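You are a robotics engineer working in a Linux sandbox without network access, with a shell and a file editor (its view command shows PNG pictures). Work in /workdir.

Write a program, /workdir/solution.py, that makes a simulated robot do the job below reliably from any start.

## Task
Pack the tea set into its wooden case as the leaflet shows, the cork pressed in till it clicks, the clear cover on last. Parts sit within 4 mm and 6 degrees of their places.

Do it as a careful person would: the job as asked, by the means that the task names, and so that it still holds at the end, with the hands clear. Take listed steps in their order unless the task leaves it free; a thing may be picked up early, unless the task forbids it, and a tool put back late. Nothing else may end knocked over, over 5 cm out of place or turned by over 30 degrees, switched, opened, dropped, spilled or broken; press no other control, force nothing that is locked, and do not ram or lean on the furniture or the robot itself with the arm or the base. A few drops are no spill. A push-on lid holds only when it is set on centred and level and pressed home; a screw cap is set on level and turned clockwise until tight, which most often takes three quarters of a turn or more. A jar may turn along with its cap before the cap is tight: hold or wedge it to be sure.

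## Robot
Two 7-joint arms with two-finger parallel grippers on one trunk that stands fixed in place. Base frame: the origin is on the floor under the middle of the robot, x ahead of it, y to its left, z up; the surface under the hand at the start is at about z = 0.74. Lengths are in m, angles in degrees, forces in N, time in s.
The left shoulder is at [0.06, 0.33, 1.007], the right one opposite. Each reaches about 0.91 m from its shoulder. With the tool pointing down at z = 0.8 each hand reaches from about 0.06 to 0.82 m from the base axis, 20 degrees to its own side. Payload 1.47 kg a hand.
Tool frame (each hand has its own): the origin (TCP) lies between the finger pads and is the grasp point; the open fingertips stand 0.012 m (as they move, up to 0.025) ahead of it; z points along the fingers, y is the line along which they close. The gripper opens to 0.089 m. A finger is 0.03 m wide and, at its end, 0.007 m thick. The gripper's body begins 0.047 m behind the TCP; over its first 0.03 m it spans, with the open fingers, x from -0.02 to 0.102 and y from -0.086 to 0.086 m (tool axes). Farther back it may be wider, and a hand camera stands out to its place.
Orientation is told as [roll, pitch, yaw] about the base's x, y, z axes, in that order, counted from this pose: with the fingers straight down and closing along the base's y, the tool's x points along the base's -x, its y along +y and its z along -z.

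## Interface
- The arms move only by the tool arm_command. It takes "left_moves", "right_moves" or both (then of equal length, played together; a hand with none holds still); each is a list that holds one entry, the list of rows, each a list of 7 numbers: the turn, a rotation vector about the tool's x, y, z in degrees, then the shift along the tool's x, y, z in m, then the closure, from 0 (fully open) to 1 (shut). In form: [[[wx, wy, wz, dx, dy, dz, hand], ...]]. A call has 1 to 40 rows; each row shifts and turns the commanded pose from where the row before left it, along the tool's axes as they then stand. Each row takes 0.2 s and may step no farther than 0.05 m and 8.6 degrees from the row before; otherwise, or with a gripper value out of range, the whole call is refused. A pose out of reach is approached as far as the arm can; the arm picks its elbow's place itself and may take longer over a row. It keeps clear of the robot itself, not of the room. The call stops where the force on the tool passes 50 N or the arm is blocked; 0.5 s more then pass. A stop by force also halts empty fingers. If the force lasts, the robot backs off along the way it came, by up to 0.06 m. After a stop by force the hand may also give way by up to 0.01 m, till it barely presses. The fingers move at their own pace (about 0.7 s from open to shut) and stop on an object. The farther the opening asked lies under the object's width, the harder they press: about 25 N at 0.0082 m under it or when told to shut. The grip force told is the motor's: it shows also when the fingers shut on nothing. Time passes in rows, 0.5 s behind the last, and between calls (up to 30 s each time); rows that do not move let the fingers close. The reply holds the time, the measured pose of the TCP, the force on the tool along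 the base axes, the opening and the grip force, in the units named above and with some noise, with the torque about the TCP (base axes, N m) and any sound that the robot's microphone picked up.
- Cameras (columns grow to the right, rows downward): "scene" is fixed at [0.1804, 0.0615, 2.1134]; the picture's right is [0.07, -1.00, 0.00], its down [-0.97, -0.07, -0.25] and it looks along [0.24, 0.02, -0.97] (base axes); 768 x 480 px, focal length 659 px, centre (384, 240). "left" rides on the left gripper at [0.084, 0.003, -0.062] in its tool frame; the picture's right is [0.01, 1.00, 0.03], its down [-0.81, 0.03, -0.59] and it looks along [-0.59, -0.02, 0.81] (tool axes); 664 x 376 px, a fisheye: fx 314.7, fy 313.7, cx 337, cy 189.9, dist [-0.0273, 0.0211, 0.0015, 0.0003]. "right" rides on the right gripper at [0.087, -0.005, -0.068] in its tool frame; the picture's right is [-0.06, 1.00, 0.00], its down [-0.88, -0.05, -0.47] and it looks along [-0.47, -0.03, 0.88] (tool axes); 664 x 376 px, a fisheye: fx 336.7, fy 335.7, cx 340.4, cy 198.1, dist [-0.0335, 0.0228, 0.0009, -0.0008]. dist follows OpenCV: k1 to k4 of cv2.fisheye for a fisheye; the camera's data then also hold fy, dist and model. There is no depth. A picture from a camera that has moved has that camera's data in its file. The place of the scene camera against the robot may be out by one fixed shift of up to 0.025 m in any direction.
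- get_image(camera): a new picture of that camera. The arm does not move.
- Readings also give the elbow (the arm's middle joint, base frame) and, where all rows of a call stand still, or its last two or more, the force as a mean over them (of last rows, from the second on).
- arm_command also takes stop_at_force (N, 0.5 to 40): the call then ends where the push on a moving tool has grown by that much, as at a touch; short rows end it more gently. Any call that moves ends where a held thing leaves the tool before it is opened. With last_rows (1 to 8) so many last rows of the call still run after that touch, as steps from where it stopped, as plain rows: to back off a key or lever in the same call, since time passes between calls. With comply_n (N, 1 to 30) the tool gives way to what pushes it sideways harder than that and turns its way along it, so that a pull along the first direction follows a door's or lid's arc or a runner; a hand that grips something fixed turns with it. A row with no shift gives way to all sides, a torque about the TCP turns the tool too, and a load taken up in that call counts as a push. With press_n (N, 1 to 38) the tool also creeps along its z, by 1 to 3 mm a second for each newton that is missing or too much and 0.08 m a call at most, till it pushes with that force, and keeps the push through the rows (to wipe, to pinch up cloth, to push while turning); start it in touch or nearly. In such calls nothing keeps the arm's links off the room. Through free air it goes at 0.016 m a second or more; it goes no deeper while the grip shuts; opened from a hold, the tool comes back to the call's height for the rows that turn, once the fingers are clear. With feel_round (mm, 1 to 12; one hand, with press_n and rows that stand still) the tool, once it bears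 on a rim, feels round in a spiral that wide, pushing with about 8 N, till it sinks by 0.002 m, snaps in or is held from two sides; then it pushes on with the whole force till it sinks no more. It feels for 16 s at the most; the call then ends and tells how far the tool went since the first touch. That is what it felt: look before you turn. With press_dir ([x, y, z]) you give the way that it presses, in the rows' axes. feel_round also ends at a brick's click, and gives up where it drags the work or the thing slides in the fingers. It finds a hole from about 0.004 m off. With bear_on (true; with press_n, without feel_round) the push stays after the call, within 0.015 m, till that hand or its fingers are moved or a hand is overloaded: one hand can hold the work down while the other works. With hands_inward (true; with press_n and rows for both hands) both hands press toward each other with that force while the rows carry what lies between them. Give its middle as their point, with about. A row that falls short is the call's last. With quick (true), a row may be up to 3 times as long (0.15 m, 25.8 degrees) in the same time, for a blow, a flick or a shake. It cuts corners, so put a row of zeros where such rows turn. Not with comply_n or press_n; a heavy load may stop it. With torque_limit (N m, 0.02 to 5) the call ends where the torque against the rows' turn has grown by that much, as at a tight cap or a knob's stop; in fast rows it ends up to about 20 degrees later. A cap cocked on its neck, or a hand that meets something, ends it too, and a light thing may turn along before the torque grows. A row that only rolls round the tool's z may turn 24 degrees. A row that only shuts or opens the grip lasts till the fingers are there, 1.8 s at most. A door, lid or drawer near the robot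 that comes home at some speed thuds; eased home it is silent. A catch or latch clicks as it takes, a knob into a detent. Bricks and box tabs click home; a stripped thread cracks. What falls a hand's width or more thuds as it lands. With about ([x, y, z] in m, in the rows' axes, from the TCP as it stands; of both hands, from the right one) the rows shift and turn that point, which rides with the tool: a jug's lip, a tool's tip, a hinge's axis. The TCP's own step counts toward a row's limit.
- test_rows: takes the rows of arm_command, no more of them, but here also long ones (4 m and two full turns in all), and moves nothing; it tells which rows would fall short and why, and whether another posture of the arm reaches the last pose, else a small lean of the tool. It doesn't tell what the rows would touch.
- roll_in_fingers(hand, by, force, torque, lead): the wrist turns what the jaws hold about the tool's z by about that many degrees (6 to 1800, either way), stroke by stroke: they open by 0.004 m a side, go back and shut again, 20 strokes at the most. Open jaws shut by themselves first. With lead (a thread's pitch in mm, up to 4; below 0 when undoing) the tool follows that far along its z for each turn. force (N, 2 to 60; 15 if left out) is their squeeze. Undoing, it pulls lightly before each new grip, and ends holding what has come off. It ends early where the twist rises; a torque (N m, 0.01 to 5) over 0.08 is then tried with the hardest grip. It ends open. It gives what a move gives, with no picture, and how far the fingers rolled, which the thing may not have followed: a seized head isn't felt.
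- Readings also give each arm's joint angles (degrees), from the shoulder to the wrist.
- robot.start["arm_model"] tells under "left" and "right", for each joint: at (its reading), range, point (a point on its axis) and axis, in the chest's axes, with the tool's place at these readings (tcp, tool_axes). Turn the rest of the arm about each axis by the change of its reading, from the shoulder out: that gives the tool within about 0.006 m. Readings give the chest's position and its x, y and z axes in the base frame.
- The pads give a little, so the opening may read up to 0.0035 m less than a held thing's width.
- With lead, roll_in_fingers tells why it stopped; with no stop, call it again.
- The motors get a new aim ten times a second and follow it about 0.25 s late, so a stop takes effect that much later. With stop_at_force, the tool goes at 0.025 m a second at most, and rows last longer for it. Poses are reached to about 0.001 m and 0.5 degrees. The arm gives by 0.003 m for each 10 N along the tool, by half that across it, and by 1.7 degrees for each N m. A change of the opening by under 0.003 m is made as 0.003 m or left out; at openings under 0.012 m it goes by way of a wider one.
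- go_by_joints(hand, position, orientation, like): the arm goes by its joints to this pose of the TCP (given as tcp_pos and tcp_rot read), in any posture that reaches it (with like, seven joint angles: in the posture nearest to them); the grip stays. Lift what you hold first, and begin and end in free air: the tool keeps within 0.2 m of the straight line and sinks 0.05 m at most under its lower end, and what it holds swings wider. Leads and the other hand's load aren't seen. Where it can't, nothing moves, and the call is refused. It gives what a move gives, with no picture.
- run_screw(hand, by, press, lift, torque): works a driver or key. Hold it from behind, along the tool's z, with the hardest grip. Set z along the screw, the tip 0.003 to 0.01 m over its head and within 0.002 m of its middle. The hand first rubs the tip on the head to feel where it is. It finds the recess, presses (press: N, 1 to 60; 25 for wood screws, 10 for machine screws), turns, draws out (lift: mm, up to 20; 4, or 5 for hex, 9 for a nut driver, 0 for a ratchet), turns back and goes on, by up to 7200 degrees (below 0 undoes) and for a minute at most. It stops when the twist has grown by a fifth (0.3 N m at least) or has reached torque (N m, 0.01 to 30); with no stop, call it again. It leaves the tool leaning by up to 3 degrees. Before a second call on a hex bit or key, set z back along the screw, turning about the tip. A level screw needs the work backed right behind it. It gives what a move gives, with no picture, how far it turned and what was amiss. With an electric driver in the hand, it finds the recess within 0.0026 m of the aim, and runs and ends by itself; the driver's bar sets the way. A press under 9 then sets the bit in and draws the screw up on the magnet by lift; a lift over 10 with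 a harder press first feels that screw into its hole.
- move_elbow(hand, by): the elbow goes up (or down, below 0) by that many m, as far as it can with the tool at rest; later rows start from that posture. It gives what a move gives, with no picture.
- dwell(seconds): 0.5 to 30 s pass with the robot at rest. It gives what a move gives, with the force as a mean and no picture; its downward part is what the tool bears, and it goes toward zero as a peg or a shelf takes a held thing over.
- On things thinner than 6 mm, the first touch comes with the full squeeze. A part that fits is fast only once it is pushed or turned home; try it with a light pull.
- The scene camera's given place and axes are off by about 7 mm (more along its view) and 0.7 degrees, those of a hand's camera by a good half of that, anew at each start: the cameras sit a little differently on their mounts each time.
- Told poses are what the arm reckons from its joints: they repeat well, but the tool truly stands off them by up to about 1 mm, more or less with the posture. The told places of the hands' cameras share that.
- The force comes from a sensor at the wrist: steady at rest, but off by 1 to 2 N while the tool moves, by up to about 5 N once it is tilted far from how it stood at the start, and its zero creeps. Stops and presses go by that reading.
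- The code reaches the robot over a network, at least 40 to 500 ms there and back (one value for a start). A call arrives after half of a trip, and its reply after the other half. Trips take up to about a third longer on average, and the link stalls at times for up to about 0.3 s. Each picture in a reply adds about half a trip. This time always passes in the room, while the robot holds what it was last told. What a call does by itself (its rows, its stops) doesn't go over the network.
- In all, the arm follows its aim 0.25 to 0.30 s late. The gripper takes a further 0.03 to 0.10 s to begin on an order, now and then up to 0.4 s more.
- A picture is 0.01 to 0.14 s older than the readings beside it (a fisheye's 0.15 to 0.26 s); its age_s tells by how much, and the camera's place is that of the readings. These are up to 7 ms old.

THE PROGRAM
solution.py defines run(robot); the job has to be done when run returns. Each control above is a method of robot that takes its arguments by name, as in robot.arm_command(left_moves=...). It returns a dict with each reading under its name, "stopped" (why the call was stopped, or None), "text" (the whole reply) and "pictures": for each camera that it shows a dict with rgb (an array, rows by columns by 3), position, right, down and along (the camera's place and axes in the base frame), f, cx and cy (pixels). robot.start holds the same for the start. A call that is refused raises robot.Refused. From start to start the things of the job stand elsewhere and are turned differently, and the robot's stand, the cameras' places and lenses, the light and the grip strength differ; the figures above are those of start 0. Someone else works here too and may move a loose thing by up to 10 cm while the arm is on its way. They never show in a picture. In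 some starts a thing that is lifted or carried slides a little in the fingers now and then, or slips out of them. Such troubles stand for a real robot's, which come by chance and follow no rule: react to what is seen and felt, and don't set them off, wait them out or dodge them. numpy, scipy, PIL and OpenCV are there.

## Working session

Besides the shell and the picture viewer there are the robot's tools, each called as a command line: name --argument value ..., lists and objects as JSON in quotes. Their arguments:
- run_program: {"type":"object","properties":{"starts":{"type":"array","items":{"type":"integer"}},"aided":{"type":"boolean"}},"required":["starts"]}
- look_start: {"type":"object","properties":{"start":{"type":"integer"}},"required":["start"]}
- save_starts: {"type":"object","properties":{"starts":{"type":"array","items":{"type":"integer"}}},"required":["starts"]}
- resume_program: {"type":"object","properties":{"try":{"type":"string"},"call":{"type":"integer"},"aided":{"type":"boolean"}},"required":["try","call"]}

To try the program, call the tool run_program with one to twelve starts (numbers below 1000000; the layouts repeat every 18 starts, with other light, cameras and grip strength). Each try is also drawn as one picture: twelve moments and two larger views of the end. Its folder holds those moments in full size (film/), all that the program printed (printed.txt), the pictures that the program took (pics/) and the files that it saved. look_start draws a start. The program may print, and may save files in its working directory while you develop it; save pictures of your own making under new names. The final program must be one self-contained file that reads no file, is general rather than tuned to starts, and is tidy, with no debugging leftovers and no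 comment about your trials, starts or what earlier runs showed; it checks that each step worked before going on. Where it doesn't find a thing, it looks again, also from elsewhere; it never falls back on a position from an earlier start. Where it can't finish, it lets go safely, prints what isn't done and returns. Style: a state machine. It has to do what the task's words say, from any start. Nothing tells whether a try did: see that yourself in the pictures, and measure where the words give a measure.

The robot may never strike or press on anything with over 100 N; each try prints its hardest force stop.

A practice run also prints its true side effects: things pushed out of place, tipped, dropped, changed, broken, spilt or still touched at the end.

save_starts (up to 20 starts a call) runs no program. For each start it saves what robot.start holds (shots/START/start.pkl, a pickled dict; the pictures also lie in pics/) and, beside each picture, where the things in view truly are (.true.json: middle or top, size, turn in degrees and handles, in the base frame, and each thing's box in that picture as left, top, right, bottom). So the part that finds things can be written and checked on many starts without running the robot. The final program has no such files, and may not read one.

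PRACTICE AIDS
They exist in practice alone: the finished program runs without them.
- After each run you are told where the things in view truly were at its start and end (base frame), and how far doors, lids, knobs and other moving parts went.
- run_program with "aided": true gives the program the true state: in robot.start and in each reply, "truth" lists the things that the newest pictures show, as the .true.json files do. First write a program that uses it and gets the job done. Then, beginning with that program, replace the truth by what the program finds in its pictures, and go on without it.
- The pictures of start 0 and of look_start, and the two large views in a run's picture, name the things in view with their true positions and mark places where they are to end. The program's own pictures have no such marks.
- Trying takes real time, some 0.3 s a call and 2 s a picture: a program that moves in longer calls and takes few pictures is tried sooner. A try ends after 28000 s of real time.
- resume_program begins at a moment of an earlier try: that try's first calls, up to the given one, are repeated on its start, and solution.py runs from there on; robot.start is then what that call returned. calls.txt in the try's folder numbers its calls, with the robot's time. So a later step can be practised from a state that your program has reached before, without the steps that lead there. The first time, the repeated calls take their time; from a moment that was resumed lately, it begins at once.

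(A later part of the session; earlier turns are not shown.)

```bash
cd /workdir; cat src/a_head.py src/b_shapes.py
```

```text
"""Packs the tea set into its wooden case, step by step as the leaflet shows.

The hand cameras are calibrated on the fingers and on the case. Parts are found by colour and
shape, then measured by fitting their outlines. A state machine (Packer) takes each part through
locate, pick, carry, set down and check, and goes back a state where a check fails.

Poses are 4 x 4 matrices in the base frame. A part's origin is the middle of its underside.
Shapes are given in mm for a case 230 mm long; the set's real scale is measured.
"""
from contextlib import suppress
from copy import copy
from dataclasses import dataclass, replace
from functools import cached_property
from itertools import islice, product

import cv2
import numpy as np
from scipy.ndimage import gaussian_filter1d, map_coordinates
from scipy.spatial import ConvexHull
from scipy.spatial.transform import Rotation

MM = 0.001
UP = np.array([0.0, 0.0, 1.0])
FINGERS_DOWN = np.diag([-1.0, 1.0, -1.0, 1.0])


# ---------------------------------------------------------------- geometry

def pose(position=(0, 0, 0), yaw=0.0, pitch=0.0, roll=0.0):
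    matrix = np.eye(4)
    matrix[:3, :3] = Rotation.from_euler("xyz", [roll, pitch, yaw], degrees=True).as_matrix()
    matrix[:3, 3] = position
    return matrix


def motion(step):
    """The pose for a shift (m) and a rotation vector (degrees)."""
    matrix = np.eye(4)
    matrix[:3, :3] = cv2.Rodrigues(np.radians(np.asarray(step[3:6], float)))[0]
    matrix[:3, 3] = step[:3]
    return matrix


def step_between(start, goal):
    """The shift and rotation vector, in the axes of start, that lead to goal."""
    relative = inverse(start) @ goal
    return np.r_[relative[:3, 3], Rotation.from_matrix(relative[:3, :3]).as_rotvec(degrees=True)]


def inverse(matrix):
    return np.linalg.inv(matrix)


def transform(matrix, points):
    return np.asarray(points) @ matrix[:3, :3].T + matrix[:3, 3]


def shifted(matrix, shift):
    moved = matrix.copy()
    moved[:3, 3] += shift
    return moved


def raised(matrix, height):
    return shifted(matrix, UP * height)


def at_height(matrix, z):
    return raised(matrix, z - matrix[2, 3])


def scaled(matrix, factor):
    return matrix @ np.diag([factor, factor, factor, 1.0])


def yaw_of(matrix):
    return np.degrees(np.arctan2(matrix[1, 0] - matrix[0, 1], matrix[0, 0] + matrix[1, 1]))


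def tilt_of(matrix):
    return np.degrees(np.arccos(np.clip(matrix[2, 2], -1, 1)))


def wrapped(angle, period=360.0):
    return (angle + period / 2) % period - period / 2


def length(vectors):
    return np.linalg.norm(vectors, axis=-1)


def unit(vectors):
    return vectors / (length(vectors)[..., None] + 1e-12)


def block(xs, ys, zs):
    return np.array(list(product(xs, ys, zs)), float)


def slab(half_x, half_y, bottom, top):
    return block((-half_x, half_x), (-half_y, half_y), (bottom, top))


def lathe(*profile, sides=48):
    """The corners of a round solid with the given (radius, height) profile."""
    angles = np.linspace(0, 2 * np.pi, sides, endpoint=False)
    return np.concatenate([np.c_[r * np.cos(angles), r * np.sin(angles), np.full(sides, z)]
                           for r, z in profile])


def balls(*spheres):
    """The corners of the convex solid that wraps the spheres, each given as (x, y, z, radius)."""
    angles = np.radians(np.arange(-80, 81, 20))
    globe = lathe(*zip(np.cos(angles), np.sin(angles)), sides=16)
    return np.concatenate([centre + radius * globe for *centre, radius in spheres])


def mirrored(*solids):
    return [solid * (side, 1, 1) for solid in solids for side in (1, -1)]


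def faces(solid):
    """The planes that bound a convex solid, as rows (normal, offset), negative inside."""
    return np.unique(ConvexHull(solid).equations.round(6), axis=0)


def placed_faces(planes, matrix, scale=1.0):
    normals = planes[:, :3] @ matrix[:3, :3].T
    return np.c_[normals, planes[:, 3] * scale - normals @ matrix[:3, 3]]


def clearance(points, solids):
    """How far the nearest of the points stays outside the solids (given by their faces)."""
    return min(((points @ s[:, :3].T + s[:, 3]).max(axis=1).min() for s in solids), default=1.0)


# ---------------------------------------------------------------- the parts and the gripper

@dataclass(eq=False)
class Outline:
    """Convex solids of one colour whose common silhouette is looked for.

    Without a colour, it is the near lip of a mouth: an edge with a darker inside.
    """
    colour: str
    solids: list
    where: callable = None  # tells from x, y and z which of its points are of use


@dataclass(eq=False)
class Kind:
    name: str
    outlines: list
    bulk: list              # convex solids that block the view and the hand
    width: float = 0.0      # between the pads
    grips: tuple = ()       # (offset toward the camera, height of the fingertips, cost)
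    period: int = 15        # the turn after which it looks the same
    grip_turn: int = 15     # the turn between the ways to grip it
    hover: float = 0.06     # how high over its seat (m) it is brought in
    all_round: list = None  # its outlines from any side, where they differ

    @cached_property
    def faces(self):
        return [faces(solid) for solid in self.bulk]

    @cached_property
    def corners(self):
        return np.concatenate(self.bulk)

    @cached_property
    def skin(self):
        """Points on its surface, close enough together to test for room."""
        if self.grip_turn == 15:
            return self.corners
        return block(*(np.linspace(-half, half, int(half / 12) + 2) for half in self.halves), (0, self.height / 2))

    @cached_property
    def height(self):
        return self.corners[:, 2].max()

    @cached_property
    def halves(self):
        return self.corners[:, :2].max(axis=0)

    @cached_property
    def radius(self):
        return length(self.corners[:, :2]).max()

    @property
    def colour(self):
        return self.outlines[0].colour


def pot(name, colour, profile, mouth, fingertips):
    outlines = [Outline(colour, [lathe(*profile)], lambda x, y, z: z > 20), Outline("", [lathe(mouth)]),
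                Outline("bark", [lathe(*profile)], lambda x, y, z: z < 7)]
    return Kind(name, outlines, [lathe(*profile, sides=16)], 2 * max(profile)[0], ((0, fingertips, 0),))


def divider(name, half, teeth, spine, offsets):
    """A plate whose spine (bottom, top) runs through; between its teeth (from, to) lie the notches."""
    grips = tuple((offset, fingertips, cost + extra)
                  for offset, cost in offsets for fingertips, extra in ((11, 0), (17.5, 1)))
    plate = [np.r_[slab(half, 2.5, 0.6, 27.4), slab(half - 0.6, 2.5, 0, 28)]]
    outlines = [Outline("tan", plate, lambda x, y, z: (z > 10) | (abs(x) > half - 1)),
                Outline("tan", [slab(half, 2.5, 28, 28)])]
    notched = [slab(half, 2.5, *spine)] + [block(tooth, (-2.5, 2.5), (0.1, 27.9)) for tooth in teeth]
    return Kind(name, outlines, plate, 5, grips, 180, 180, all_round=[Outline("tan", notched)])


FLOOR, WALL_TOP, CELL = 8.5, 31.0, 67.0
GROOVE = 6.0                # how high the dividers stand in their rest
CASE = Kind("case", [Outline("wood", [slab(114.6, 81.1, 0.4, 8.4), slab(104.7, 71.2, FLOOR, 30.6)])],
            [slab(115, 81.5, 0, FLOOR)]
            + [block((-105, 105), (64.5 * s, 71.5 * s), (FLOOR, WALL_TOP)) for s in (1, -1)]
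            + [block((98 * s, 105 * s), (-71.5, 71.5), (FLOOR, WALL_TOP)) for s in (1, -1)], period=180)
LONG = divider("long divider", 97.5, ((-97.5, -37), (-30, 30), (37, 97.5)), (0, 13.5),
               ((24, 0), (50, 2), (72, 4), (82, 5), (90, 6)))
SHORT = divider("short divider", 64, ((-64, -3.5), (3.5, 64)), (14.5, 28), ((26, 0), (38, 1), (52, 4)))
DIVIDERS = (LONG, SHORT)
MUG = pot("mug", "grey", ((21, 0), (25, 2.2), (26.5, 7), (27, 14), (27.2, 30), (27.2, 44), (25.8, 46)), (23.2, 45.3), 31)
CADDY = pot("caddy", "red", ((18.5, 0), (22, 2.3), (23.4, 7), (23.8, 14), (24, 30), (24, 48), (22.7, 50)), (20, 49.3), 32)
CUP = pot("cup", "blue", ((13.3, 0), (18, 6), (22.2, 17), (24.3, 31), (24.7, 39), (23.3, 41.1)), (20.8, 40.5), 30)
FROG_BODY = balls((1.6, 8.7, 41.4, 6.4), (1.5, -0.7, 45.3, 6.8), (1.4, -7.6, 50.3, 4.9), (1.2, -16, 53.7, 0.6))
FROG_LIMBS = mirrored(balls((3.8, -8, 53.5, 2.7)), balls((9.9, -3.7, 41.7, 2.5), (10.5, -10.4, 37.7, 1)),
                      balls((9, 14.8, 39, 1), (11.4, 3.2, 44, 2.7)), balls((9, 14.8, 39, 1), (15.3, 5.6, 37.8, 1)))
FROG = Kind("frog", [Outline("bark", [lathe((16.8, 1.3), (16.8, 33))], lambda x, y, z: z < 28),
                     Outline("green", [np.concatenate(mirrored(FROG_BODY)), *FROG_LIMBS])],
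            [lathe((17, 0), (17, 55), sides=16)], 33.5, ((0, 19, 0),), 360)
CORK = Kind("cork", [Outline("wood", [lathe((22.85, 8), (22.85, 21))], lambda x, y, z: z < 20.9),
                     Outline("wood", [lathe((22.85, 21))])],
            [lathe((23, 8), (23, 22), sides=16), lathe((18, 0), (18, 8), sides=16)], 46, ((0, 10.5, 0),),
            all_round=[Outline("wood", [lathe((22.85, 8), (22.85, 21)), lathe((18, 0), (18, 8))]),
                       Outline("wood", [lathe((22.85, 21))]), Outline("wood", [lathe((18, 0))])])
INFUSER = Kind("infuser", [Outline("grey", [lathe((26.25, 39.9))]), Outline("", [lathe((19.4, 40.2))])],
               [lathe((26.2, 30), (26.2, 40), sides=16), lathe((17, 0), (19, 30), sides=16)],
               52.5, ((0, 31, 0),),
               all_round=[Outline("grey", [lathe((26.2, 31), (26.2, 40)), lathe((18, 0), (20, 31))]),
                          Outline("", [lathe((19.4, 40.2))]), Outline("grey", [lathe((18, 0))])])
LID = Kind("lid", [Outline("grey", [lathe((25.7, 8.2), (25.7, 11.2), (8, 16)), lathe((7, 15), (7, 24)),
                                    lathe((7, 23), (9, 26), (9, 29), (5, 31))])],
           [lathe((16, 0), (26, 8), (26, 11), (8, 16), sides=16), lathe((8, 16), (9, 31), sides=16)],
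           17, ((0, 18, 0),))
COVER = Kind("cover", [Outline("wood", [slab(110.2, 76.7, 88, 91)]), Outline("wood", [slab(34, 7.5, 91, 113)])],
             [slab(110.2, 76.7, 0, 91), slab(35, 7.5, 91, 113)], 16, ((0, 94, 0),), 180, 180, 0.11)
JAWS = Kind("jaws", [], [slab(16, 10, -40, 25)])
REST = Kind("divider rest", [], [slab(62, 70, 0, 13)])
LEAFLET = Kind("leaflet", [], [np.r_[block((-225, 225), (-10, 200), (0,)), block((-225, 225), (175, 200), (275,))]])

FULL_OPENING = 0.0888


def fingertip(opening):
    """How far the fingertips stand ahead of the TCP: the fingers swing on links of 55 mm."""
    return np.sqrt(0.055 ** 2 - (opening / 2 - 0.009) ** 2) - 0.030


def rounded_plate(half, radius, ys, end):
    angles = np.linspace(0, np.pi / 2, 5)
    edge = [(half - radius * (1 - np.cos(a)), end - radius * (1 - np.sin(a))) for a in angles] + [(half, -40)]
    return np.array([(side * x, y, z) for x, z in edge for side in (1, -1) for y in ys])


# One finger, in mm from the middle of its tip's inner edge.
FINGER = [rounded_plate(15.7, 4.8, (2.15, 6.9), 0), rounded_plate(15.0, 4.1, (0, 2.15), -1.7),
          block((-10, 10), (6.9, 13.9), (-40, -14.3))]
KNUCKLE = np.r_[block((-20, 20), (1, 16), (-31,)), block((-20, 20), (-25, 44), (-62, -90))]
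CAMERA_BODY = block((0.02, 0.06, 0.112), (-0.025, 0, 0.025), (-0.045, -0.09))


def both_fingers(solids, opening):
    """Solids of one finger, for both fingers in the tool frame."""
    root = np.array([0, opening / 2, fingertip(opening)])
    return [(solid * MM + root) * (1, side, 1) for side in (1, -1) for solid in solids]


def hand_points(opening):
    """Points on the surface of the gripper in the tool frame, to test for room."""
    across = np.linspace(-1, 1, 9)
    finger = [block(15.5 * across, (0, 3.5, 7), (0, -7, -14, -24)), block(10 * across, (10.5, 14), (-13, -22, -31)),
              block(20 * across[::2], (18,), (-33,)), block(20 * across[::2], (31,), (-48,)),
              block(20 * across[::2], (44,), (-60, -90))]
    return np.concatenate(both_fingers(finger, opening) + [CAMERA_BODY])


@dataclass(eq=False)
class Thing:
    kind: Kind
    pose: np.ndarray
    mm: float               # the length of one of its shape's millimetres

    @property
    def position(self):
        return self.pose[:3, 3]

    def points(self, points):
        return transform(self.pose, np.asarray(points, float) * self.mm)

    def top(self):
        return self.points(self.kind.corners)[:, 2].max()

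    def bare(self):
        """The thing with its whole silhouette as its only outline."""
        return replace(self, kind=replace(self.kind, outlines=[Outline(self.kind.colour, self.kind.bulk)]))

    def middle(self):
        return self.points((0, 0, self.kind.height / 2))

    def all_round(self):
        """The thing with the outlines that hold from any side."""
        return replace(self, kind=replace(self.kind, outlines=self.kind.all_round or self.kind.outlines))

    def solids(self):
        return [placed_faces(planes, self.pose, self.mm) for planes in self.kind.faces]
```

```bash
cd /workdir; cat src/c_view.py src/d_hand.py
```

```text
# ---------------------------------------------------------------- pictures

# Mean and spread of log(red / green) and log(green / blue), with the grey fingers as white.
PALETTE = {
    "table": ((-0.15, -0.08), (0.045, 0.05)),
    "grey": ((-0.01, 0.01), (0.045, 0.05)),
    "blue": ((-0.38, -0.52), (0.16, 0.16)),
    "green": ((-0.17, 0.85), (0.09, 0.24)),
    "tan": ((0.14, 0.34), (0.055, 0.14)),
    "brown": ((0.37, 0.35), (0.095, 0.18)),
    "red": ((0.9, 0.05), (0.2, 0.15)),
}
WIDEST_RAY = np.radians(57)


def sample(image, pixels):
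    """The image at subpixel places, given as an array (..., 2)."""
    flat = pixels.reshape(-1, pixels.shape[-2], 2).astype(np.float32)
    values = cv2.remap(image, flat, None, cv2.INTER_LINEAR, borderMode=cv2.BORDER_REPLICATE)
    return values.reshape(pixels.shape[:-1] + image.shape[2:])


class View:
    """A picture of a hand camera, with the tool's pose and the opening at that moment."""

    def __init__(self, hand, picture, opening):
        self.hand, self.opening = hand, opening
        self.rgb = np.asarray(picture["rgb"])
        self.tool = camera_pose(picture) @ inverse(hand.told_mount)
        self.focal = np.array([picture["f"], picture["fy"]])
        self.centre = np.array([picture["cx"], picture["cy"]]) - 0.5
        self.distortion = np.r_[np.asarray(picture["dist"])[::-1], 1.0]

    @property
    def camera(self):
        return self.tool @ self.hand.mount

    def pixels(self, points):
        """Where points in the camera's frame show in the picture."""
        aside = np.hypot(points[..., 0], points[..., 1]) + 1e-12
        angle = np.arctan2(aside, points[..., 2])
        bent = angle * np.polyval(self.distortion, angle ** 2)
        return points[..., :2] * (bent / aside)[..., None] * self.focal + self.centre

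    def project(self, points):
        return self.pixels(transform(inverse(self.camera), points))

    def rays(self, pixels):
        """The directions in the base frame that the pixels look along."""
        flat = (pixels - self.centre) / self.focal
        angle = bent = length(flat)
        for _ in range(6):
            angle = bent / np.polyval(self.distortion, angle ** 2)
        return np.c_[unit(flat) * np.sin(angle)[:, None], np.cos(angle)] @ self.camera[:3, :3].T

    @cached_property
    def framed(self):
        """1 where the lens gives a usable picture."""
        rows, columns = np.indices(self.rgb.shape[:2])
        mask = length((np.dstack([columns, rows]) - self.centre) / self.focal) < WIDEST_RAY
        return np.pad(mask[3:-3, 3:-3], 3).astype(np.uint8)

    @cached_property
    def open(self):
        """1 where the picture shows the room and not the fingers."""
        fingers = np.zeros_like(self.framed)
        for solid in both_fingers(FINGER + [KNUCKLE], self.opening):
            corners = self.pixels(transform(inverse(self.hand.mount), solid))
            cv2.fillConvexPoly(fingers, cv2.convexHull(corners.round().astype(np.int32)), 1)
        return self.framed & (1 - cv2.dilate(fingers, np.ones((9, 9), np.uint8)))

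    def chroma(self):
        logs = np.log(cv2.GaussianBlur(self.rgb.astype(np.float32), (0, 0), 1.0) * self.hand.white + 6)
        return logs[..., :2] - logs[..., 1:]

    @cached_property
    def colours(self):
        """For each colour, how likely each pixel is to have it (0 to 255)."""
        chroma = self.chroma()
        odds = {}
        for name, (mean, spread) in self.hand.palette.items():
            distance = (((chroma - np.float32(mean)) / np.float32(spread)) ** 2).sum(axis=2)
            odds[name] = (1 + distance / 8) ** -5
        total = sum(odds.values()) + 0.004
        odds["wood"] = odds["tan"] + odds["brown"]
        odds["bark"] = odds["wood"] + odds["grey"]
        return {name: (255 * value / total).astype(np.uint8) for name, value in odds.items()}

    def colour_at(self, name, pixels):
        return sample(self.colours[name], pixels) / np.float32(255)


def camera_pose(picture):
    matrix = pose(picture["position"])
    axes = np.c_[picture["right"], picture["down"], picture["along"]]
    matrix[:3, :3] = Rotation.from_matrix(axes).as_matrix()
    return matrix


# ---------------------------------------------------------------- fitting outlines

def silhouette(solids, eye, spacing):
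    """Points on the common silhouette of convex solids as seen from eye, with outward normals."""
    cones, pieces = [], []
    for solid in solids:
        rays = unit(solid - eye)
        middle = unit(rays.mean(axis=0))
        flat = rays @ np.linalg.svd(middle[None])[2][1:].T / np.maximum(rays @ middle, 0.02)[:, None]
        first = cv2.convexHull(np.float32(1000 * flat), returnPoints=False)[:, 0]
        second = np.roll(first, -1)
        normals = unit(np.cross(rays[first], rays[second]))
        normals *= -np.sign(normals @ middle)[:, None]
        along = np.r_[0, np.cumsum(length(rays[first] - rays[second]))]
        marks = np.arange(spacing / 2, along[-1], spacing)
        edge = np.searchsorted(along, marks) - 1
        share = ((marks - along[edge]) / np.diff(along)[edge])[:, None]
        cones.append(normals)
        pieces.append((solid[first[edge]] * (1 - share) + solid[second[edge]] * share, normals[edge]))
    kept = []
    for own, (points, normals) in zip(cones, pieces):
        outside = np.ones(len(points), bool)
        for cone, beyond in product(cones, (0.002, 0.009)):
            if cone is not own:
                outside &= ((unit(points - eye) + beyond * normals) @ cone.T).max(axis=1) > 0
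        kept.append(np.c_[points, normals][outside])
    return np.hsplit(np.concatenate(kept), 2)


def hidden(eye, points, solids, margin=1.2 * MM):
    """Which of the points lie behind or within the solids (given by their faces)."""
    blocked = np.zeros(len(points), bool)
    for planes in solids:
        slope = (points - eye) @ planes[:, :3].T + 1e-12
        crossing = (margin - planes[:, :3] @ eye - planes[:, 3]) / slope
        enter = np.where(slope < 0, crossing, 0).max(axis=1)
        blocked |= enter < np.minimum(np.where(slope > 0, crossing, 1).min(axis=1), 1)
    return blocked


@dataclass(eq=False)
class Sighting:
    """An outline expected in a view; place(x) takes the outline's points to the camera's frame."""
    view: View
    outline: Outline
    place: callable
    blockers: list = ()

    def expected(self, x):
        """The outline's visible points, with their pixels and outward directions in the picture."""
        view, matrix = self.view, self.place(x)
        eye = inverse(matrix)[:3, 3]
        points, normals = silhouette(self.outline.solids, eye, 0.011)
        seen = transform(matrix, points)
        pixels = view.pixels(seen)
        keep = self.outline.where(*points.T) if self.outline.where else np.ones(len(points), bool)
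        if len(points):
            keep &= sample(view.framed if self.outline.colour == "dark" else view.open, pixels) > 0
        if len(points) and np.ptp(self.outline.solids[0][:, 2]) == 0:
            keep &= (eye[2] > points[:, 2]) == (points[:, 2] > 0)
        if not self.outline.colour:
            keep &= (unit(points * (1, 1, 0)) * unit(eye - points)).sum(axis=1) > 0.05
        keep &= ~hidden(view.camera[:3, 3], transform(view.camera, seen), self.blockers)
        normals = unit(normals @ matrix[:3, :3].T)
        along = unit(view.pixels(seen + 1e-4 * np.cross(normals, unit(seen))) - pixels)
        return points[keep], pixels[keep], np.c_[-along[:, 1], along[:, 0]][keep]

    def edges(self, x, reach):
        """For each visible point, the best edge within reach (pixels) across the outline."""
        points, pixels, outward = self.expected(x)
        if not len(points):
            return points, pixels, outward, np.zeros(0)
        offsets = np.arange(-reach - 3, reach + 3.1, 0.5)
        line = pixels[:, None] + outward[:, None] * offsets[:, None]
        along = (outward[:, ::-1] * (1, -1))[:, None]
        image = self.view.rgb.astype(np.float32)
        profile = np.mean([sample(image, line + aside * along) for aside in (-1.3, 0, 1.3)], axis=0)
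        slope = 2 * gaussian_filter1d(profile, 1.6, axis=1, order=1, mode="nearest")
        brighter = slope.mean(axis=2)
        strength = np.hypot(brighter, 1.5 * length(slope - brighter[..., None]))
        if self.outline.colour in ("", "dark"):
            fitting = 1.0 * (brighter > 0)
        else:
            colour = self.view.colour_at(self.outline.colour, line)
            fitting = np.roll(colour, 4, axis=1) * (1 - 0.6 * np.roll(colour, -5, axis=1))
        peak = (strength >= np.roll(strength, 1, axis=1)) & (strength >= np.roll(strength, -1, axis=1))
        merit = peak * (np.abs(offsets) <= reach) * fitting * strength ** 2 / (strength ** 2 + 16)
        best = np.clip((merit * np.exp(-0.5 * (offsets / reach) ** 2)).argmax(axis=1), 1, len(offsets) - 2)
        index = np.arange(len(points))
        before, at, after = (strength[index, best + k] for k in (-1, 0, 1))
        offset = offsets[best] + 0.25 * np.clip((before - after) / (before - 2 * at + after - 1e-9), -1, 1)
        return points, pixels + outward * offset[:, None], outward, np.clip(4 * merit[index, best] - 0.2, 0, 1)


@dataclass
class Fit:
    x: np.ndarray
    support: float      # the share of the visible outline that lies on an edge
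    count: int          # the number of outline points on an edge


def fit(sightings, spread, reaches=(8, 4, 2), start=None):
    """Robust least squares for the parameters x, which are near zero within spread."""
    spread = np.asarray(spread, float)
    x = np.zeros(len(spread)) if start is None else np.array(start, float)
    for reach in reaches:
        edges = [sighting.edges(x, reach) for sighting in sightings]
        trust = np.concatenate([edge[3] for edge in edges])

        def misses(at):
            return np.concatenate([((s.view.pixels(transform(s.place(at), points)) - found) * outward).sum(axis=1)
                                   for s, (points, found, outward, _) in zip(sightings, edges)])

        miss = misses(x)
        slopes = np.stack([(misses(x + 0.01 * step) - miss) / 0.01 for step in np.diag(spread)], axis=1)
        change = np.zeros(len(x))
        for softness in np.geomspace(reach, max(reach / 5, 0.5), 8):
            weights = trust / (1 + ((miss + slopes @ change) / softness) ** 2)
            change = -np.linalg.solve(slopes.T * weights @ slopes + np.eye(len(x)),
                                      slopes.T @ (weights * miss) + x / spread)
        x = x + change * spread
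    on_edge = (np.abs(misses(x)) < 1.2) & (trust > 0.2)
    return Fit(x, on_edge.sum() / max(len(on_edge), 1), int(on_edge.sum()))


# ---------------------------------------------------------------- the arms

class Trouble(Exception):
    """A step did not work."""


class Hand:
    """One arm with its gripper and its camera."""

    ROW_SHIFT, ROW_TURN = 0.04, 8.0

    def __init__(self, robot, side):
        self.robot, self.side = robot, side
        start = robot.start
        model = start["arm_model"][side]
        joints = np.array(model["point"])
        tool_z = np.array(model["tool_axes"])[2]
        self.shoulder = joints[0] + start["chest position"]
        self.stretch = length(joints[3] - joints[0]) + length(joints[4] - joints[3])
        self.wrist_back = (model["tcp"] - joints[4]) @ tool_z
        self.wrist_aside = length(np.cross(model["tcp"] - joints[4], tool_z))
        self.swing_sense, self.roll_sense = np.sign(model["axis"][0][2]), -np.sign(model["axis"][6] @ tool_z)
        self.closure = 0.0
        self.held = None        # the pose, in the tool frame, of the part that it holds
        self.clicked = False    # whether something was heard to snap in
        self.read(start)
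        self.aim = self.tool
        self.told_mount = self.mount = inverse(self.tool) @ camera_pose(start["pictures"][side])
        self.white = np.ones(3, np.float32)
        self.palette = dict(PALETTE)

    def read(self, reply):
        roll, pitch, yaw = reply[f"{self.side}_tcp_rot"]
        self.tool = pose(reply[f"{self.side}_tcp_pos"], yaw, pitch, roll) @ FINGERS_DOWN
        self.opening = reply[f"{self.side}_grip_width"]
        self.force = np.array(reply[f"{self.side}_force"])
        self.joints = reply[f"{self.side}_joint angles"]
        self.twist, self.roll = abs(self.joints[2]), self.roll_sense * self.joints[6]

    def look(self):
        return View(self, self.robot.get_image(camera=self.side)["pictures"][self.side], self.opening)

    def bearing(self, position):
        """The direction (degrees) and level distance of a position from the shoulder."""
        x, y = position[:2] - self.shoulder[:2]
        return np.degrees(np.arctan2(y, x)), np.hypot(x, y)

    def roll_for(self, tool):
        """About the last joint's angle at a pose; it is 180 with the camera facing the shoulder."""
        return wrapped(yaw_of(tool @ FINGERS_DOWN) - self.bearing(tool[:3, 3])[0] + 180)

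    def slack(self, tool):
        """How far the arm is from being stretched, and from being folded, at a pose."""
        arm = tool[:3, 3] - self.wrist_back * tool[:3, 2] - self.shoulder
        along = arm @ tool[:3, 2]
        span = np.hypot(length(arm - along * tool[:3, 2]) - self.wrist_aside, along)
        return self.stretch - 0.005 - span, span - 0.155

    def eased(self, tool):
        """The pose, leaning about the fingertips as little as it takes to be in reach, and that lean."""
        stretched, folded = self.slack(tool)
        if min(stretched, folded) >= 0:
            return tool, 0.0
        axis = tool[:3, :3].T @ unit(np.cross(tool[:3, 3] - self.shoulder, UP)) * (1 if stretched < 0 else -1)
        tips = pose((0, 0, 0.02))
        for lean in np.arange(0.5, 40, 0.5):
            leaning = tool @ tips @ motion(np.r_[0, 0, 0, lean * axis]) @ inverse(tips)
            if min(self.slack(leaning)) >= 0:
                return leaning, lean
        return tool, np.inf

    def play(self, poses, **options):
        """Moves through the poses, one a row. Returns why it stopped early, or None."""
        for first in range(0, len(poses), 40):
            rows = []
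            for goal in poses[first:first + 40]:
                step = step_between(self.aim, goal)
                rows.append([float(value) for value in (*step[3:], *step[:3], self.closure)])
                self.aim = goal
            reply = self.robot.arm_command(**{f"{self.side}_moves": [rows]}, **options)
            self.read(reply)
            self.clicked |= any(sound in reply["text"] for sound in ("snap", "click"))
            lag = step_between(self.aim, self.tool)
            astray = reply["stopped"] or length(lag[:3]) > 2 * MM or length(lag[3:]) > 1
            self.aim = self.tool if astray else self.aim @ motion(0.2 * lag)
            if self.held is not None and ("left the tool" in reply["text"] or self.opening < 2 * MM):
                self.held = None
                raise Trouble("the part slipped out of the fingers")
            if reply["stopped"]:
                return reply["stopped"]
        return None

    def between(self, start, goal, shift=ROW_SHIFT):
        """Poses on the straight way from start to goal, a row apart."""
        step = step_between(start, goal)
        count = int(np.ceil(max(length(step[:3]) / shift, length(step[3:]) / self.ROW_TURN, 1e-6)))
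        return [start @ motion(step * k / count) for k in range(1, count + 1)]

    def through(self, stations, shift=ROW_SHIFT):
        return [tool for start, goal in zip([self.aim] + stations, stations) for tool in self.between(start, goal, shift)]

    def go(self, *stations, shift=ROW_SHIFT):
        """Moves through free air on straight lines and comes to rest."""
        for way in (stations, stations[-1:]):
            stopped = self.play(self.through([*way, way[-1]], shift))
            miss = step_between(way[-1], self.tool)
            if stopped:
                raise Trouble(f"the {self.side} arm met something on its way")
            if length(miss[:3]) < 3 * MM and length(miss[3:]) < 2:
                return
        raise Trouble(f"the {self.side} arm does not reach")

    def feel(self, goal, force, shift):
        """Moves toward goal until it is there or touches something. Tells whether it touched."""
        return self.play(self.through([goal], shift), stop_at_force=force) is not None

    def push(self, most):
        """Bears down on what the fingers touch until it clicks, and comes back the same way.

        Under load the arm bends outward; each step makes up for that, so that nothing is shoved aside.
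        """
        rest, way = self.force, np.zeros(3)
        down = -UP - 0.35 * unit((self.tool[:3, 3] - self.shoulder) * (1, 1, 0))
        while not self.clicked and self.force[2] - rest[2] < most and length(way) < 0.06:
            step = (3 * down + 0.4 * (self.force - rest) * (1, 1, 0)) * MM
            if self.play([shifted(self.aim, step)]):
                return
            way += step
            note("push", np.round(way / MM, 1), np.round(self.tool[:3, 3] / MM, 1), self.force, self.clicked)
        self.play(self.through([shifted(self.aim, -way)], 3 * MM))

    def arc(self, goal, z):
        """Poses at height z that swing round the shoulder, the way that the last joint allows."""
        def spread_out(tool, roll):
            upright = tool @ FINGERS_DOWN
            direction, distance = self.bearing(tool[:3, 3])
            yaw = yaw_of(upright)
            lean = step_between(pose(tool[:3, 3], yaw), upright)[3:]
            expected = direction + roll - 180
            return np.r_[direction, distance, expected + wrapped(yaw - expected), lean]

        start, end = spread_out(self.aim, self.roll), spread_out(goal, self.roll_for(goal))
        change = np.abs(end - start)
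        way = np.hypot(np.radians(change[0]) * max(start[1], end[1]), change[1])
        count = int(max(way / self.ROW_SHIFT, length(change[2:]) / self.ROW_TURN) * 1.05) + 2
        poses = []
        for direction, distance, yaw, *lean in np.linspace(start, end, count):
            position = transform(pose((*self.shoulder[:2], z), direction), (distance, 0, 0))
            poses.append(self.eased(pose(position, yaw) @ motion((0, 0, 0, *lean)) @ FINGERS_DOWN)[0])
        return poses

    def travel(self, goal, z):
        """Goes to height z, swings over to the goal and goes to its height."""
        self.go(*self.arc(goal, z), self.eased(goal)[0])

    def set_opening(self, opening, wait=True):
        self.closure = float(np.clip(1 - opening / FULL_OPENING, 0, 1))
        if wait:
            self.play([self.aim] * 2)

    def facing(self, position, pitch=0.0):
        """A pose with the camera on the robot's side, turned as little as the last joint allows."""
        yaw = min(0.0, self.bearing(np.asarray(position))[0] - 20)
        return pose(position, yaw, pitch) @ FINGERS_DOWN

    def park(self):
        """Moves out of the way and untwists the upper arm, which winds up over many moves."""
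        goal = self.facing(self.shoulder + (0.24, 0.14 * np.sign(self.shoulder[1]), 0.03))
        if length(goal[:3, 3] - self.tool[:3, 3]) > 0.02:
            self.travel(goal, goal[2, 3])
        if self.twist > 25:
            like = np.array([self.swing_sense * self.bearing(goal[:3, 3])[0], -40, 0, 140, 0, 80,
                             self.roll_sense * self.roll_for(goal)])
            with suppress(self.robot.Refused):
                self.read(self.robot.go_by_joints(hand=self.side, position=goal[:3, 3].tolist(), like=like.tolist(),
                                                  orientation=[0, 0, float(yaw_of(goal @ FINGERS_DOWN))]))
                self.aim = self.tool
```

```bash
cd /workdir; cat src/e_calib.py src/f_find.py
```

```text
# ---------------------------------------------------------------- calibration

MOUNT_SPREAD = (5 * MM, 5 * MM, 7 * MM, 0.35, 0.35, 0.35)


def blended(views):
    """One view for each opening: the mean of its pictures, in which only the fingers stay sharp."""
    groups = {}
    for view in views:
        groups.setdefault(round(view.opening, 2), []).append(view)
    blends = []
    for group in groups.values():
        blend = copy(group[0])
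        blend.rgb = np.mean([view.rgb for view in group], axis=0, dtype=np.float32)
        blend.opening = np.mean([view.opening for view in group])
        blends.append(blend)
    return blends


def finger_outline(opening):
    return Outline("dark", both_fingers(FINGER, opening), lambda x, y, z: z > fingertip(opening) - 0.028)


def finger_sightings(blends, mount):
    """The fingers in the blended views, where mount(x) is the camera's pose on the tool."""
    return [Sighting(view, finger_outline(view.opening), lambda x: inverse(mount(x))) for view in blends]


def calibrate_on_fingers(hand, blends):
    """Finds where the camera sits from where the fingers show, and takes their grey as white."""
    sightings = finger_sightings(blends, lambda x: hand.told_mount @ motion(x))
    shifts = block(*(np.arange(-size, size + 1, 1.5) * MM for size in (12, 12, 18)))
    contrast = np.zeros(len(shifts))
    for sighting in sightings:
        view = sighting.view
        points, _, outward = sighting.expected(np.zeros(6))
        pixels = view.pixels(transform(inverse(hand.told_mount), points) - shifts[:, None])
        light = cv2.GaussianBlur(np.log(view.rgb.max(axis=2) + 10), (0, 0), 1.5)
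        contrast += np.clip(sample(light, pixels + 3 * outward) - sample(light, pixels - 3 * outward), -0.5, 0.5).sum(axis=1)
    found = fit(sightings, MOUNT_SPREAD, (6, 3, 2), np.r_[shifts[contrast.argmax()], 0, 0, 0])
    if found.support < 0.6:
        raise Trouble(f"the {hand.side} camera does not show the fingers clearly")
    hand.mount = hand.told_mount @ motion(found.x)
    flanks = [np.concatenate(both_fingers([block((15.7,), (3.5, 4.5, 5.5), range(-24, -5))], view.opening))
              for view in blends]
    grey = np.median(np.concatenate([sample(view.rgb, view.pixels(transform(inverse(hand.mount), points)))
                                     for view, points in zip(blends, flanks)]), axis=0)
    hand.white = np.float32(grey.mean() / grey)


def calibrate_on_case(case, views, blends):
    """Fits the case's pose, the set's scale and both cameras' mounts to all views together."""
    hands = list(blends)

    def mount(hand):
        first = 5 + 6 * hands.index(hand)
        return lambda x: hand.told_mount @ motion(x[first:first + 6])

    def in_camera(view):
        return lambda x: inverse(view.tool @ mount(view.hand)(x)) @ scaled(case.pose @ pose(x[:3], x[3]), case.mm * (1 + x[4]))

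    sightings = [Sighting(view, CASE.outlines[0], in_camera(view)) for view in views]
    for hand in hands:
        sightings += finger_sightings(blends[hand], mount(hand)) * 3
    start = np.r_[np.zeros(5), np.concatenate([step_between(hand.told_mount, hand.mount) for hand in hands])]
    found = fit(sightings, (0.02, 0.02, 0.02, 5, 0.1) + MOUNT_SPREAD * len(hands), (16, 10, 6, 3, 2), start)
    for hand in hands:
        hand.mount = mount(hand)(found.x)
    case.pose, case.mm = case.pose @ pose(found.x[:3], found.x[3]), case.mm * (1 + found.x[4])
    return found


def learn_colour(name, points, views):
    """Takes the shade of a colour from how the points show in the views."""
    seen = [sample(view.chroma(), pixels)[sample(view.open, pixels) > 0]
            for view in views for pixels in [view.project(points)]]
    for view in views:
        view.hand.palette[name] = (np.median(np.concatenate(seen), axis=0), PALETTE[name][1])
        vars(view).pop("colours", None)


# ---------------------------------------------------------------- finding the things

GOOD_FIT = 0.55                     # the least share of an outline that has to show
STANDING = (3, 3, 0.3, 0, 0, 2)     # how far a standing thing may be from where it is expected


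def edge_field(image):
    """Edges as complex numbers: the square of their strength, at twice their angle."""
    image = cv2.GaussianBlur(image, (0, 0), 0.7)
    down, right = np.gradient(np.atleast_3d(image), axis=(0, 1))
    return ((down + 1j * right) ** 2).sum(axis=2)


def correlated(image, kernel):
    return sum(cv2.filter2D(np.float32(part(image)), -1, np.float32(part(kernel)), borderType=cv2.BORDER_CONSTANT)
               for part in (np.real, np.imag) if part(kernel).any()) / np.abs(kernel).sum()


class Chart:
    """Top-down maps of a patch of the table, merged from several views."""

    def __init__(self, views, centre, halves, step):
        self.views, self.step = views, step
        axes = [np.arange(middle - half, middle + half, step) for middle, half in zip(centre, halves)]
        self.places = np.float32(np.dstack(np.meshgrid(*axes, [0], indexing="ij")))

    def merged(self, z, values):
        """The mean over the views of values(view, pixels) at height z; steep views count most."""
        points, total, weight = self.places + UP * z, np.zeros(self.places.shape[:2]), 0
        for view in self.views:
            pixels = view.project(points)
            share = sample(view.open, pixels) * unit(view.camera[:3, 3] - points)[..., 2] ** 4
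            total, weight = total + share * values(view, pixels), weight + share
        return total / (weight + 1e-12)

    def colour(self, z, name):
        return self.merged(z, lambda view, pixels: view.colour_at(name, pixels))

    def own_colour(self, z, name, solids):
        """The colour at height z. A view tells nothing where it is blocked or looks on to one of the solids."""
        points, values = self.places + UP * z, []
        for view in self.views:
            eye, pixels = view.camera[:3, 3], view.project(points)
            value = np.where(sample(view.open, pixels), view.colour_at(name, pixels), 0.3)
            strong = value > 0.3
            value[strong] = np.where(hidden(eye, eye + unit(points[strong] - eye), solids, 3 * MM), 0.3, value[strong])
            values.append(value)
        return np.mean(values, axis=0)

    def edges(self, z):
        def clear_edges(view, pixels):
            edges = edge_field(np.float32(sample(view.rgb, pixels)))
            return edges / (np.abs(edges) + 20)
        return self.merged(z, clear_edges)

    def footprint(self, corners, yaw=0.0, grown=0.0):
        """A small map that is 1 under the corners' hull."""
        cells = transform(pose(yaw=yaw), corners)[:, :2] / self.step
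        half = int(np.abs(cells).max() + 0.025 / self.step)
        planes = ConvexHull(cells).equations
        outside = (np.moveaxis(np.mgrid[-half:half + 1, -half:half + 1], 0, 2) @ planes[:, :2].T + planes[:, 2]).max(axis=2)
        return np.float32(np.clip(0.5 + grown / self.step - outside, 0, 1))

    def share(self, colour, corners, yaw=0.0):
        """At each place, how much of the footprint has the colour."""
        return correlated(colour, self.footprint(corners, yaw))

    def contrast(self, colour, corners, yaw=0.0, band=12 * MM):
        """At each place, how much more colour lies within the footprint than around it."""
        around = self.footprint(corners, yaw, band) - self.footprint(corners, yaw, 2 * MM)
        return self.share(colour, corners, yaw) - correlated(colour, around)

    def rim(self, edges, corners, yaw=0.0):
        """At each place, how well the edges follow the footprint's outline."""
        return correlated(edges, edge_field(self.footprint(corners, yaw)))

    def peaks(self, scores, yaws, z, apart=(0.03, 0.03)):
        """The poses and scores of the peaks in the score maps (one for each yaw), best first."""
        best, turn = np.max(scores, axis=0), np.argmax(scores, axis=0)
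        while best.max() > 0.15:
            cell = np.unravel_index(best.argmax(), best.shape)
            place = pose(self.places[cell] + UP * z, yaws[turn[cell]])
            yield place, best[cell]
            best = best * (np.abs(transform(inverse(place), self.places)[..., :2]) > apart).any(axis=2)


def sightings_of(thing, views, others, frame):
    """The thing's outlines in the views, where x moves it in the axes of frame."""
    local = scaled(inverse(frame) @ thing.pose, thing.mm)
    blockers = [solid for other in others if other is not thing and other.kind not in (COVER, REST, LEAFLET)
                and length(other.position - thing.position) < 0.25 for solid in other.solids()]
    return [Sighting(view, outline, lambda x, to_camera=inverse(view.camera) @ frame: to_camera @ motion(x) @ local, blockers)
            for view in views for outline in thing.kind.outlines]


def measure(thing, views, others, spread, frame=None):
    """The pose that best fits the thing's outlines in the views, and the fit.

    spread tells how far it may be shifted (mm) and turned (degrees) in the axes of frame.
    """
    frame = thing.pose if frame is None else frame
    spread = np.array(spread) * (MM, MM, MM, 1, 1, thing.kind.period > 15) + 1e-5
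    sightings = sightings_of(thing, views, others, frame)
    found = fit(sightings, spread, (4, 2, 2))
    for start in [np.zeros(6)] + [side * step for step in np.diag(spread) for side in (1, -1)
                                  if step[:3].sum() > 1.6 * MM or step[3:].sum() > 2.5]:
        if found.support < 0.9 and len(views) < 3:
            found = max(found, fit(sightings, spread, (8, 4, 2, 2), start), key=lambda entry: entry.support)
    return frame @ motion(found.x) @ inverse(frame) @ thing.pose, found


def facing_pose(thing, views, others):
    """The thing's pose, turned the way in which it best fits the views."""
    fits = [measure(replace(thing, pose=thing.pose @ pose(yaw=turn)), views, others, (1, 1, 0.3, 0, 0, 15))
            for turn in range(0, 360, 40)]
    return standing(max(fits, key=lambda entry: entry[1].support)[0], thing.position[2])


def arm_offset(side, view, held):
    """The shift that makes the other hand's view agree with the fingers of the hand that holds a part."""
    fingers = Sighting(side, finger_outline(view.opening), lambda x: inverse(side.camera) @ shifted(view.tool, -x),
                       held.solids())
    found = fit([fingers], [1.5 * MM] * 3, (6, 3, 2))
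    arm_offset.f = found
    return found.x * (found.support > 0.6)


def standing(place, z):
    """The upright pose at height z that is nearest to a fitted one."""
    return pose((*place[:2, 3], z), yaw_of(place))


def nearest_views(views, position, count=4):
    showing = [view for view in views if sample(view.open, view.project(position[None]))[0]]
    return sorted(showing, key=lambda view: length(view.camera[:3, 3] - position))[:count]


def find_case(views, z):
    chart = Chart(views, (0.5, 0.1), (0.45, 0.75), 6 * MM)
    wood, yaws = chart.colour(z + 0.02, "wood"), np.arange(-180, 0, 3)
    found = []
    for mm in np.arange(0.88, 1.13, 0.04) * MM:
        scores = [chart.contrast(wood, slab(120, 85, 0, 0) * mm, yaw) for yaw in yaws]
        found += [(score, Thing(CASE, place, mm)) for place, score in islice(chart.peaks(scores, yaws, z), 1)]
    score, case = max(found, key=lambda entry: entry[0], default=(0, None))
    if score < 0.4:
        raise Trouble("the case is not to be seen")
    return case


def find_leaflet(views, case):
    """The leaflet, which stands beyond the case and faces the robot."""
    z, middle = case.position[2], case.position + (0.2, 0, 0)
    chart = Chart(views, middle, (0.4, 0.45), 6 * MM)
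    table, yaws = chart.colour(z, "table"), np.arange(-126, -53, 3)
    beyond = (np.abs(chart.places[..., :2] - middle[:2]) < (0.12, 0.2)).all(axis=2)
    scores = [beyond * chart.contrast(-table, block((-0.21, 0.21), (0, 0.1), (0,)), yaw, 20 * MM) for yaw in yaws]
    return [Thing(LEAFLET, place, MM) for place, _ in islice(chart.peaks(scores, yaws, z), 1)]


def divider_spots(chart, corners, z):
    """Looks closely at the places with tan lines for the top edge of a standing divider."""
    top = z + corners[:, 2].max()
    tan, yaws = chart.colour(top, "tan"), np.arange(0, 180, 5)
    lines = chart.peaks([chart.contrast(tan, corners * (1, 2, 0), yaw) for yaw in yaws], yaws, z, (0.12, 0.09))
    for place, _ in islice(lines, 5):
        patch = Chart(nearest_views(chart.views, place[:3, 3], 8), place[:3, 3], (0.19, 0.19), 1.25 * MM)
        tan, edges, turns = patch.colour(top, "tan"), patch.edges(top), yaw_of(place) + np.arange(-20, 20, 0.8)
        scores = [patch.rim(edges, corners, yaw) * patch.share(tan, corners, yaw) ** 2 for yaw in turns]
        yield from islice(patch.peaks(scores, turns, z, corners.max(axis=0)[:2] + 2 * MM), 5)


def spots(chart, kind, case):
    """Poses on the table where the chart shows something like a part of this kind."""
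    z, mm, yaws = case.position[2], case.mm, [0]
    if kind is COVER:
        handle, frame, yaws = chart.colour(z + 106 * mm, "wood"), chart.edges(z + 90 * mm), np.arange(0, 180, 2)
        scores = [chart.contrast(handle, slab(35, 7, 0, 0) * mm, yaw) / 3
                  + chart.rim(frame, slab(109, 75.5, 0, 0) * mm, yaw) for yaw in yaws]
    elif kind in DIVIDERS:
        return sorted(divider_spots(chart, kind.corners * mm, z + GROOVE * mm), key=lambda spot: -spot[1])
    elif kind is FROG:
        scores = [chart.contrast(chart.colour(z + 44 * mm, "green"), lathe((13 * mm, 0)))]
    else:
        level, disc = z + (11 if kind is LID else kind.height - 1) * mm, lathe((kind.radius * mm, 0))
        scores = [chart.rim(chart.edges(level), disc) * np.sqrt(np.abs(chart.share(chart.colour(level, kind.colour), disc)))]
    return chart.peaks(scores, yaws, z, kind.halves * mm + 2 * MM)


def find_parts(kinds, chart, case, known):
    """Things of the wanted kinds in the chart, apart from the known ones; the best fits win."""
    def crowded(thing, others):
        return any(other.kind.outlines and overlap(thing, other) for other in others)

    candidates = []
    for kind in set(kinds):
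        for place, score in islice(spots(chart, kind, case), {COVER: 2, SHORT: 14}.get(kind, 7)):
            thing = Thing(kind, place, case.mm)
            views = nearest_views(chart.views, thing.position)
            if views and not crowded(thing, known):
                if kind is FROG:
                    thing.pose = facing_pose(thing, views, known)
                thing.pose, found = measure(thing, views, known, (4, 4, 0, 0, 0, 2))
                thing.dbg = (score, found.support)
                if found.support > 0.45:
                    candidates.append((found.support + min(score, 0.6) / 2, thing))
    wanted, parts = list(kinds), []
    for _, thing in sorted(candidates, key=lambda entry: (entry[1].kind is SHORT, -entry[0])):
        if thing.kind in wanted and not crowded(thing, parts):
            wanted.remove(thing.kind)
            parts.append(thing)
    find_parts.c = candidates
    return parts


def main_colour(kind):
    return {CORK: "tan", FROG: "green"}.get(kind, kind.outlines and kind.colour)


def likely_poses(kind, chart, case, known, count=1200):
    """Poses, turned any way, in which a part fills the space that has its colour; best first."""
    outline, random = kind.outlines[-1 if kind in (FROG, COVER) else 0], np.random.default_rng(0)
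    colour = main_colour(kind)
    levels = case.position[2] + 0.09 * (kind is COVER) + np.arange(0, 0.115, chart.step)
    places = chart.places[:, :, None] + UP * levels[:, None]
    alike = [solid for thing in known if thing.kind is LEAFLET or main_colour(thing.kind) == colour != "wood" for solid in thing.solids()]
    volume = np.dstack([chart.own_colour(z, colour, alike) ** 2 for z in levels])

    corners = np.concatenate(outline.solids)
    corners = corners[corners[:, 2] > 12] if kind in (MUG, CADDY, CUP) else corners
    centre = (corners.max(axis=0) + corners.min(axis=0)) / 2
    cloud = random.uniform(-1, 1, (4000, 3)) * (corners.max(axis=0) - centre + 9)
    planes = faces(np.r_[corners, corners - UP * 9 * (kind is INFUSER)] - centre)
    depth = (cloud @ planes[:, :3].T + planes[:, 3]).max(axis=1)
    probes = np.r_[cloud[depth < 0][:80], cloud[(depth > 3) & (depth < 9)][:80]] * case.mm

    def score(positions, turns):
        cells = (probes @ turns.as_matrix().transpose(0, 2, 1) + positions[:, None] - places[0, 0, 0]) / chart.step
        values = map_coordinates(volume, cells.transpose(2, 0, 1), order=1)
        return values[:, :80].mean(axis=1) - 0.6 * values[:, 80:].mean(axis=1)

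    weights = volume.ravel().astype(float) ** 3 + 1e-9
    positions = random.choice(places.reshape(-1, 3), count, p=weights / weights.sum())
    turns = Rotation.from_quat(random.normal(size=(count, 4)) * np.where(np.arange(count)[:, None] % 4, 1, (0.1, 0.1, 1, 1)))
    scores = score(positions, turns)
    for size in np.geomspace(12 * MM, 1.5 * MM, 90):
        sizes = size * random.uniform(size=(2, count, 1))
        moved = positions + sizes[0] * random.normal(size=(count, 3))
        turned = turns * Rotation.from_rotvec(sizes[1] * random.normal(size=(count, 3)) / (0.025, *[length(probes).max()] * 2))
        trial = score(moved, turned)
        better = trial > scores
        positions[better], turns[better], scores[better] = moved[better], turned[better], trial[better]
    return [motion(np.r_[positions[k], turns[k].as_rotvec(degrees=True)]) @ pose(-centre * case.mm) for k in np.argsort(-scores)]


def find_fallen(kind, chart, case, known):
    """The part that best fits the views, wherever and however it lies, and the share of its outline that shows."""
    solids = [solid for thing in known if thing.kind is not REST for solid in thing.solids()] + [table_solid(case)]
    middle = pose((0, 0, kind.height / 2 * case.mm))
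    marks = np.r_[block((0,), (0,), (0, kind.height / 2, kind.height)), block((0,), (kind.halves[1],), (0,))[:kind is FROG]]

    def settled(thing, reaches):
        found = fit(sightings_of(thing.all_round(), chart.views, known, thing.pose @ middle), [0.01] * 3 + [20] * 3, reaches)
        thing = replace(thing, pose=thing.pose @ middle @ motion(found.x) @ inverse(middle))
        sunk = max(0, -clearance(thing.points(np.r_[kind.skin, marks]), solids) / MM - 2.5)
        return found.support * found.count / (found.count + 40) - 0.03 * sunk, found.support, thing

    def distinct(things, count):
        kept = []
        for thing in things:
            if len(kept) < count and not any(alike(thing, other) for other in kept + known):
                kept.append(thing)
        return kept

    def alike(thing, other):
        return (length(thing.points(marks) - other.points(marks)).max() < 8 * MM
                and (kind.period != 180 or abs(thing.pose[:, 0] @ other.pose[:, 0]) > 0.99))

    def flipped(thing):
        return replace(thing, pose=thing.pose @ pose((0, 0, (204 if kind is COVER else kind.height) * case.mm), roll=180))

    things = [Thing(kind, place, case.mm) for place in likely_poses(kind, chart, case, known)]
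    things = [thing for thing in things if kind is not COVER or tilt_of(thing.pose) < 40]
    for count, reaches in ((40, (12, 7, 3)), (8, (7, 4, 2, 2))):
        things = distinct(things, count)
        fits = sorted((settled(way, reaches) for thing in things for way in (thing, flipped(thing))[:1 + (kind is not COVER)]), key=lambda entry: -entry[0])
        things = [thing for _, _, thing in fits]
    find_fallen.fits = fits
    return next(((thing, support) for _, support, thing in fits if distinct([thing], 1)), (None, 0))


def table_solid(case):
    return np.array([[0, 0, 1, -case.position[2]]])


def overlap(thing, other):
    """Whether the middle of either thing lies within the footprint of the other."""
    return any(np.all(np.abs(transform(inverse(b.pose), a.position)[:2]) < b.kind.halves * b.mm + 2 * MM)
               for a, b in ((thing, other), (other, thing)))
```

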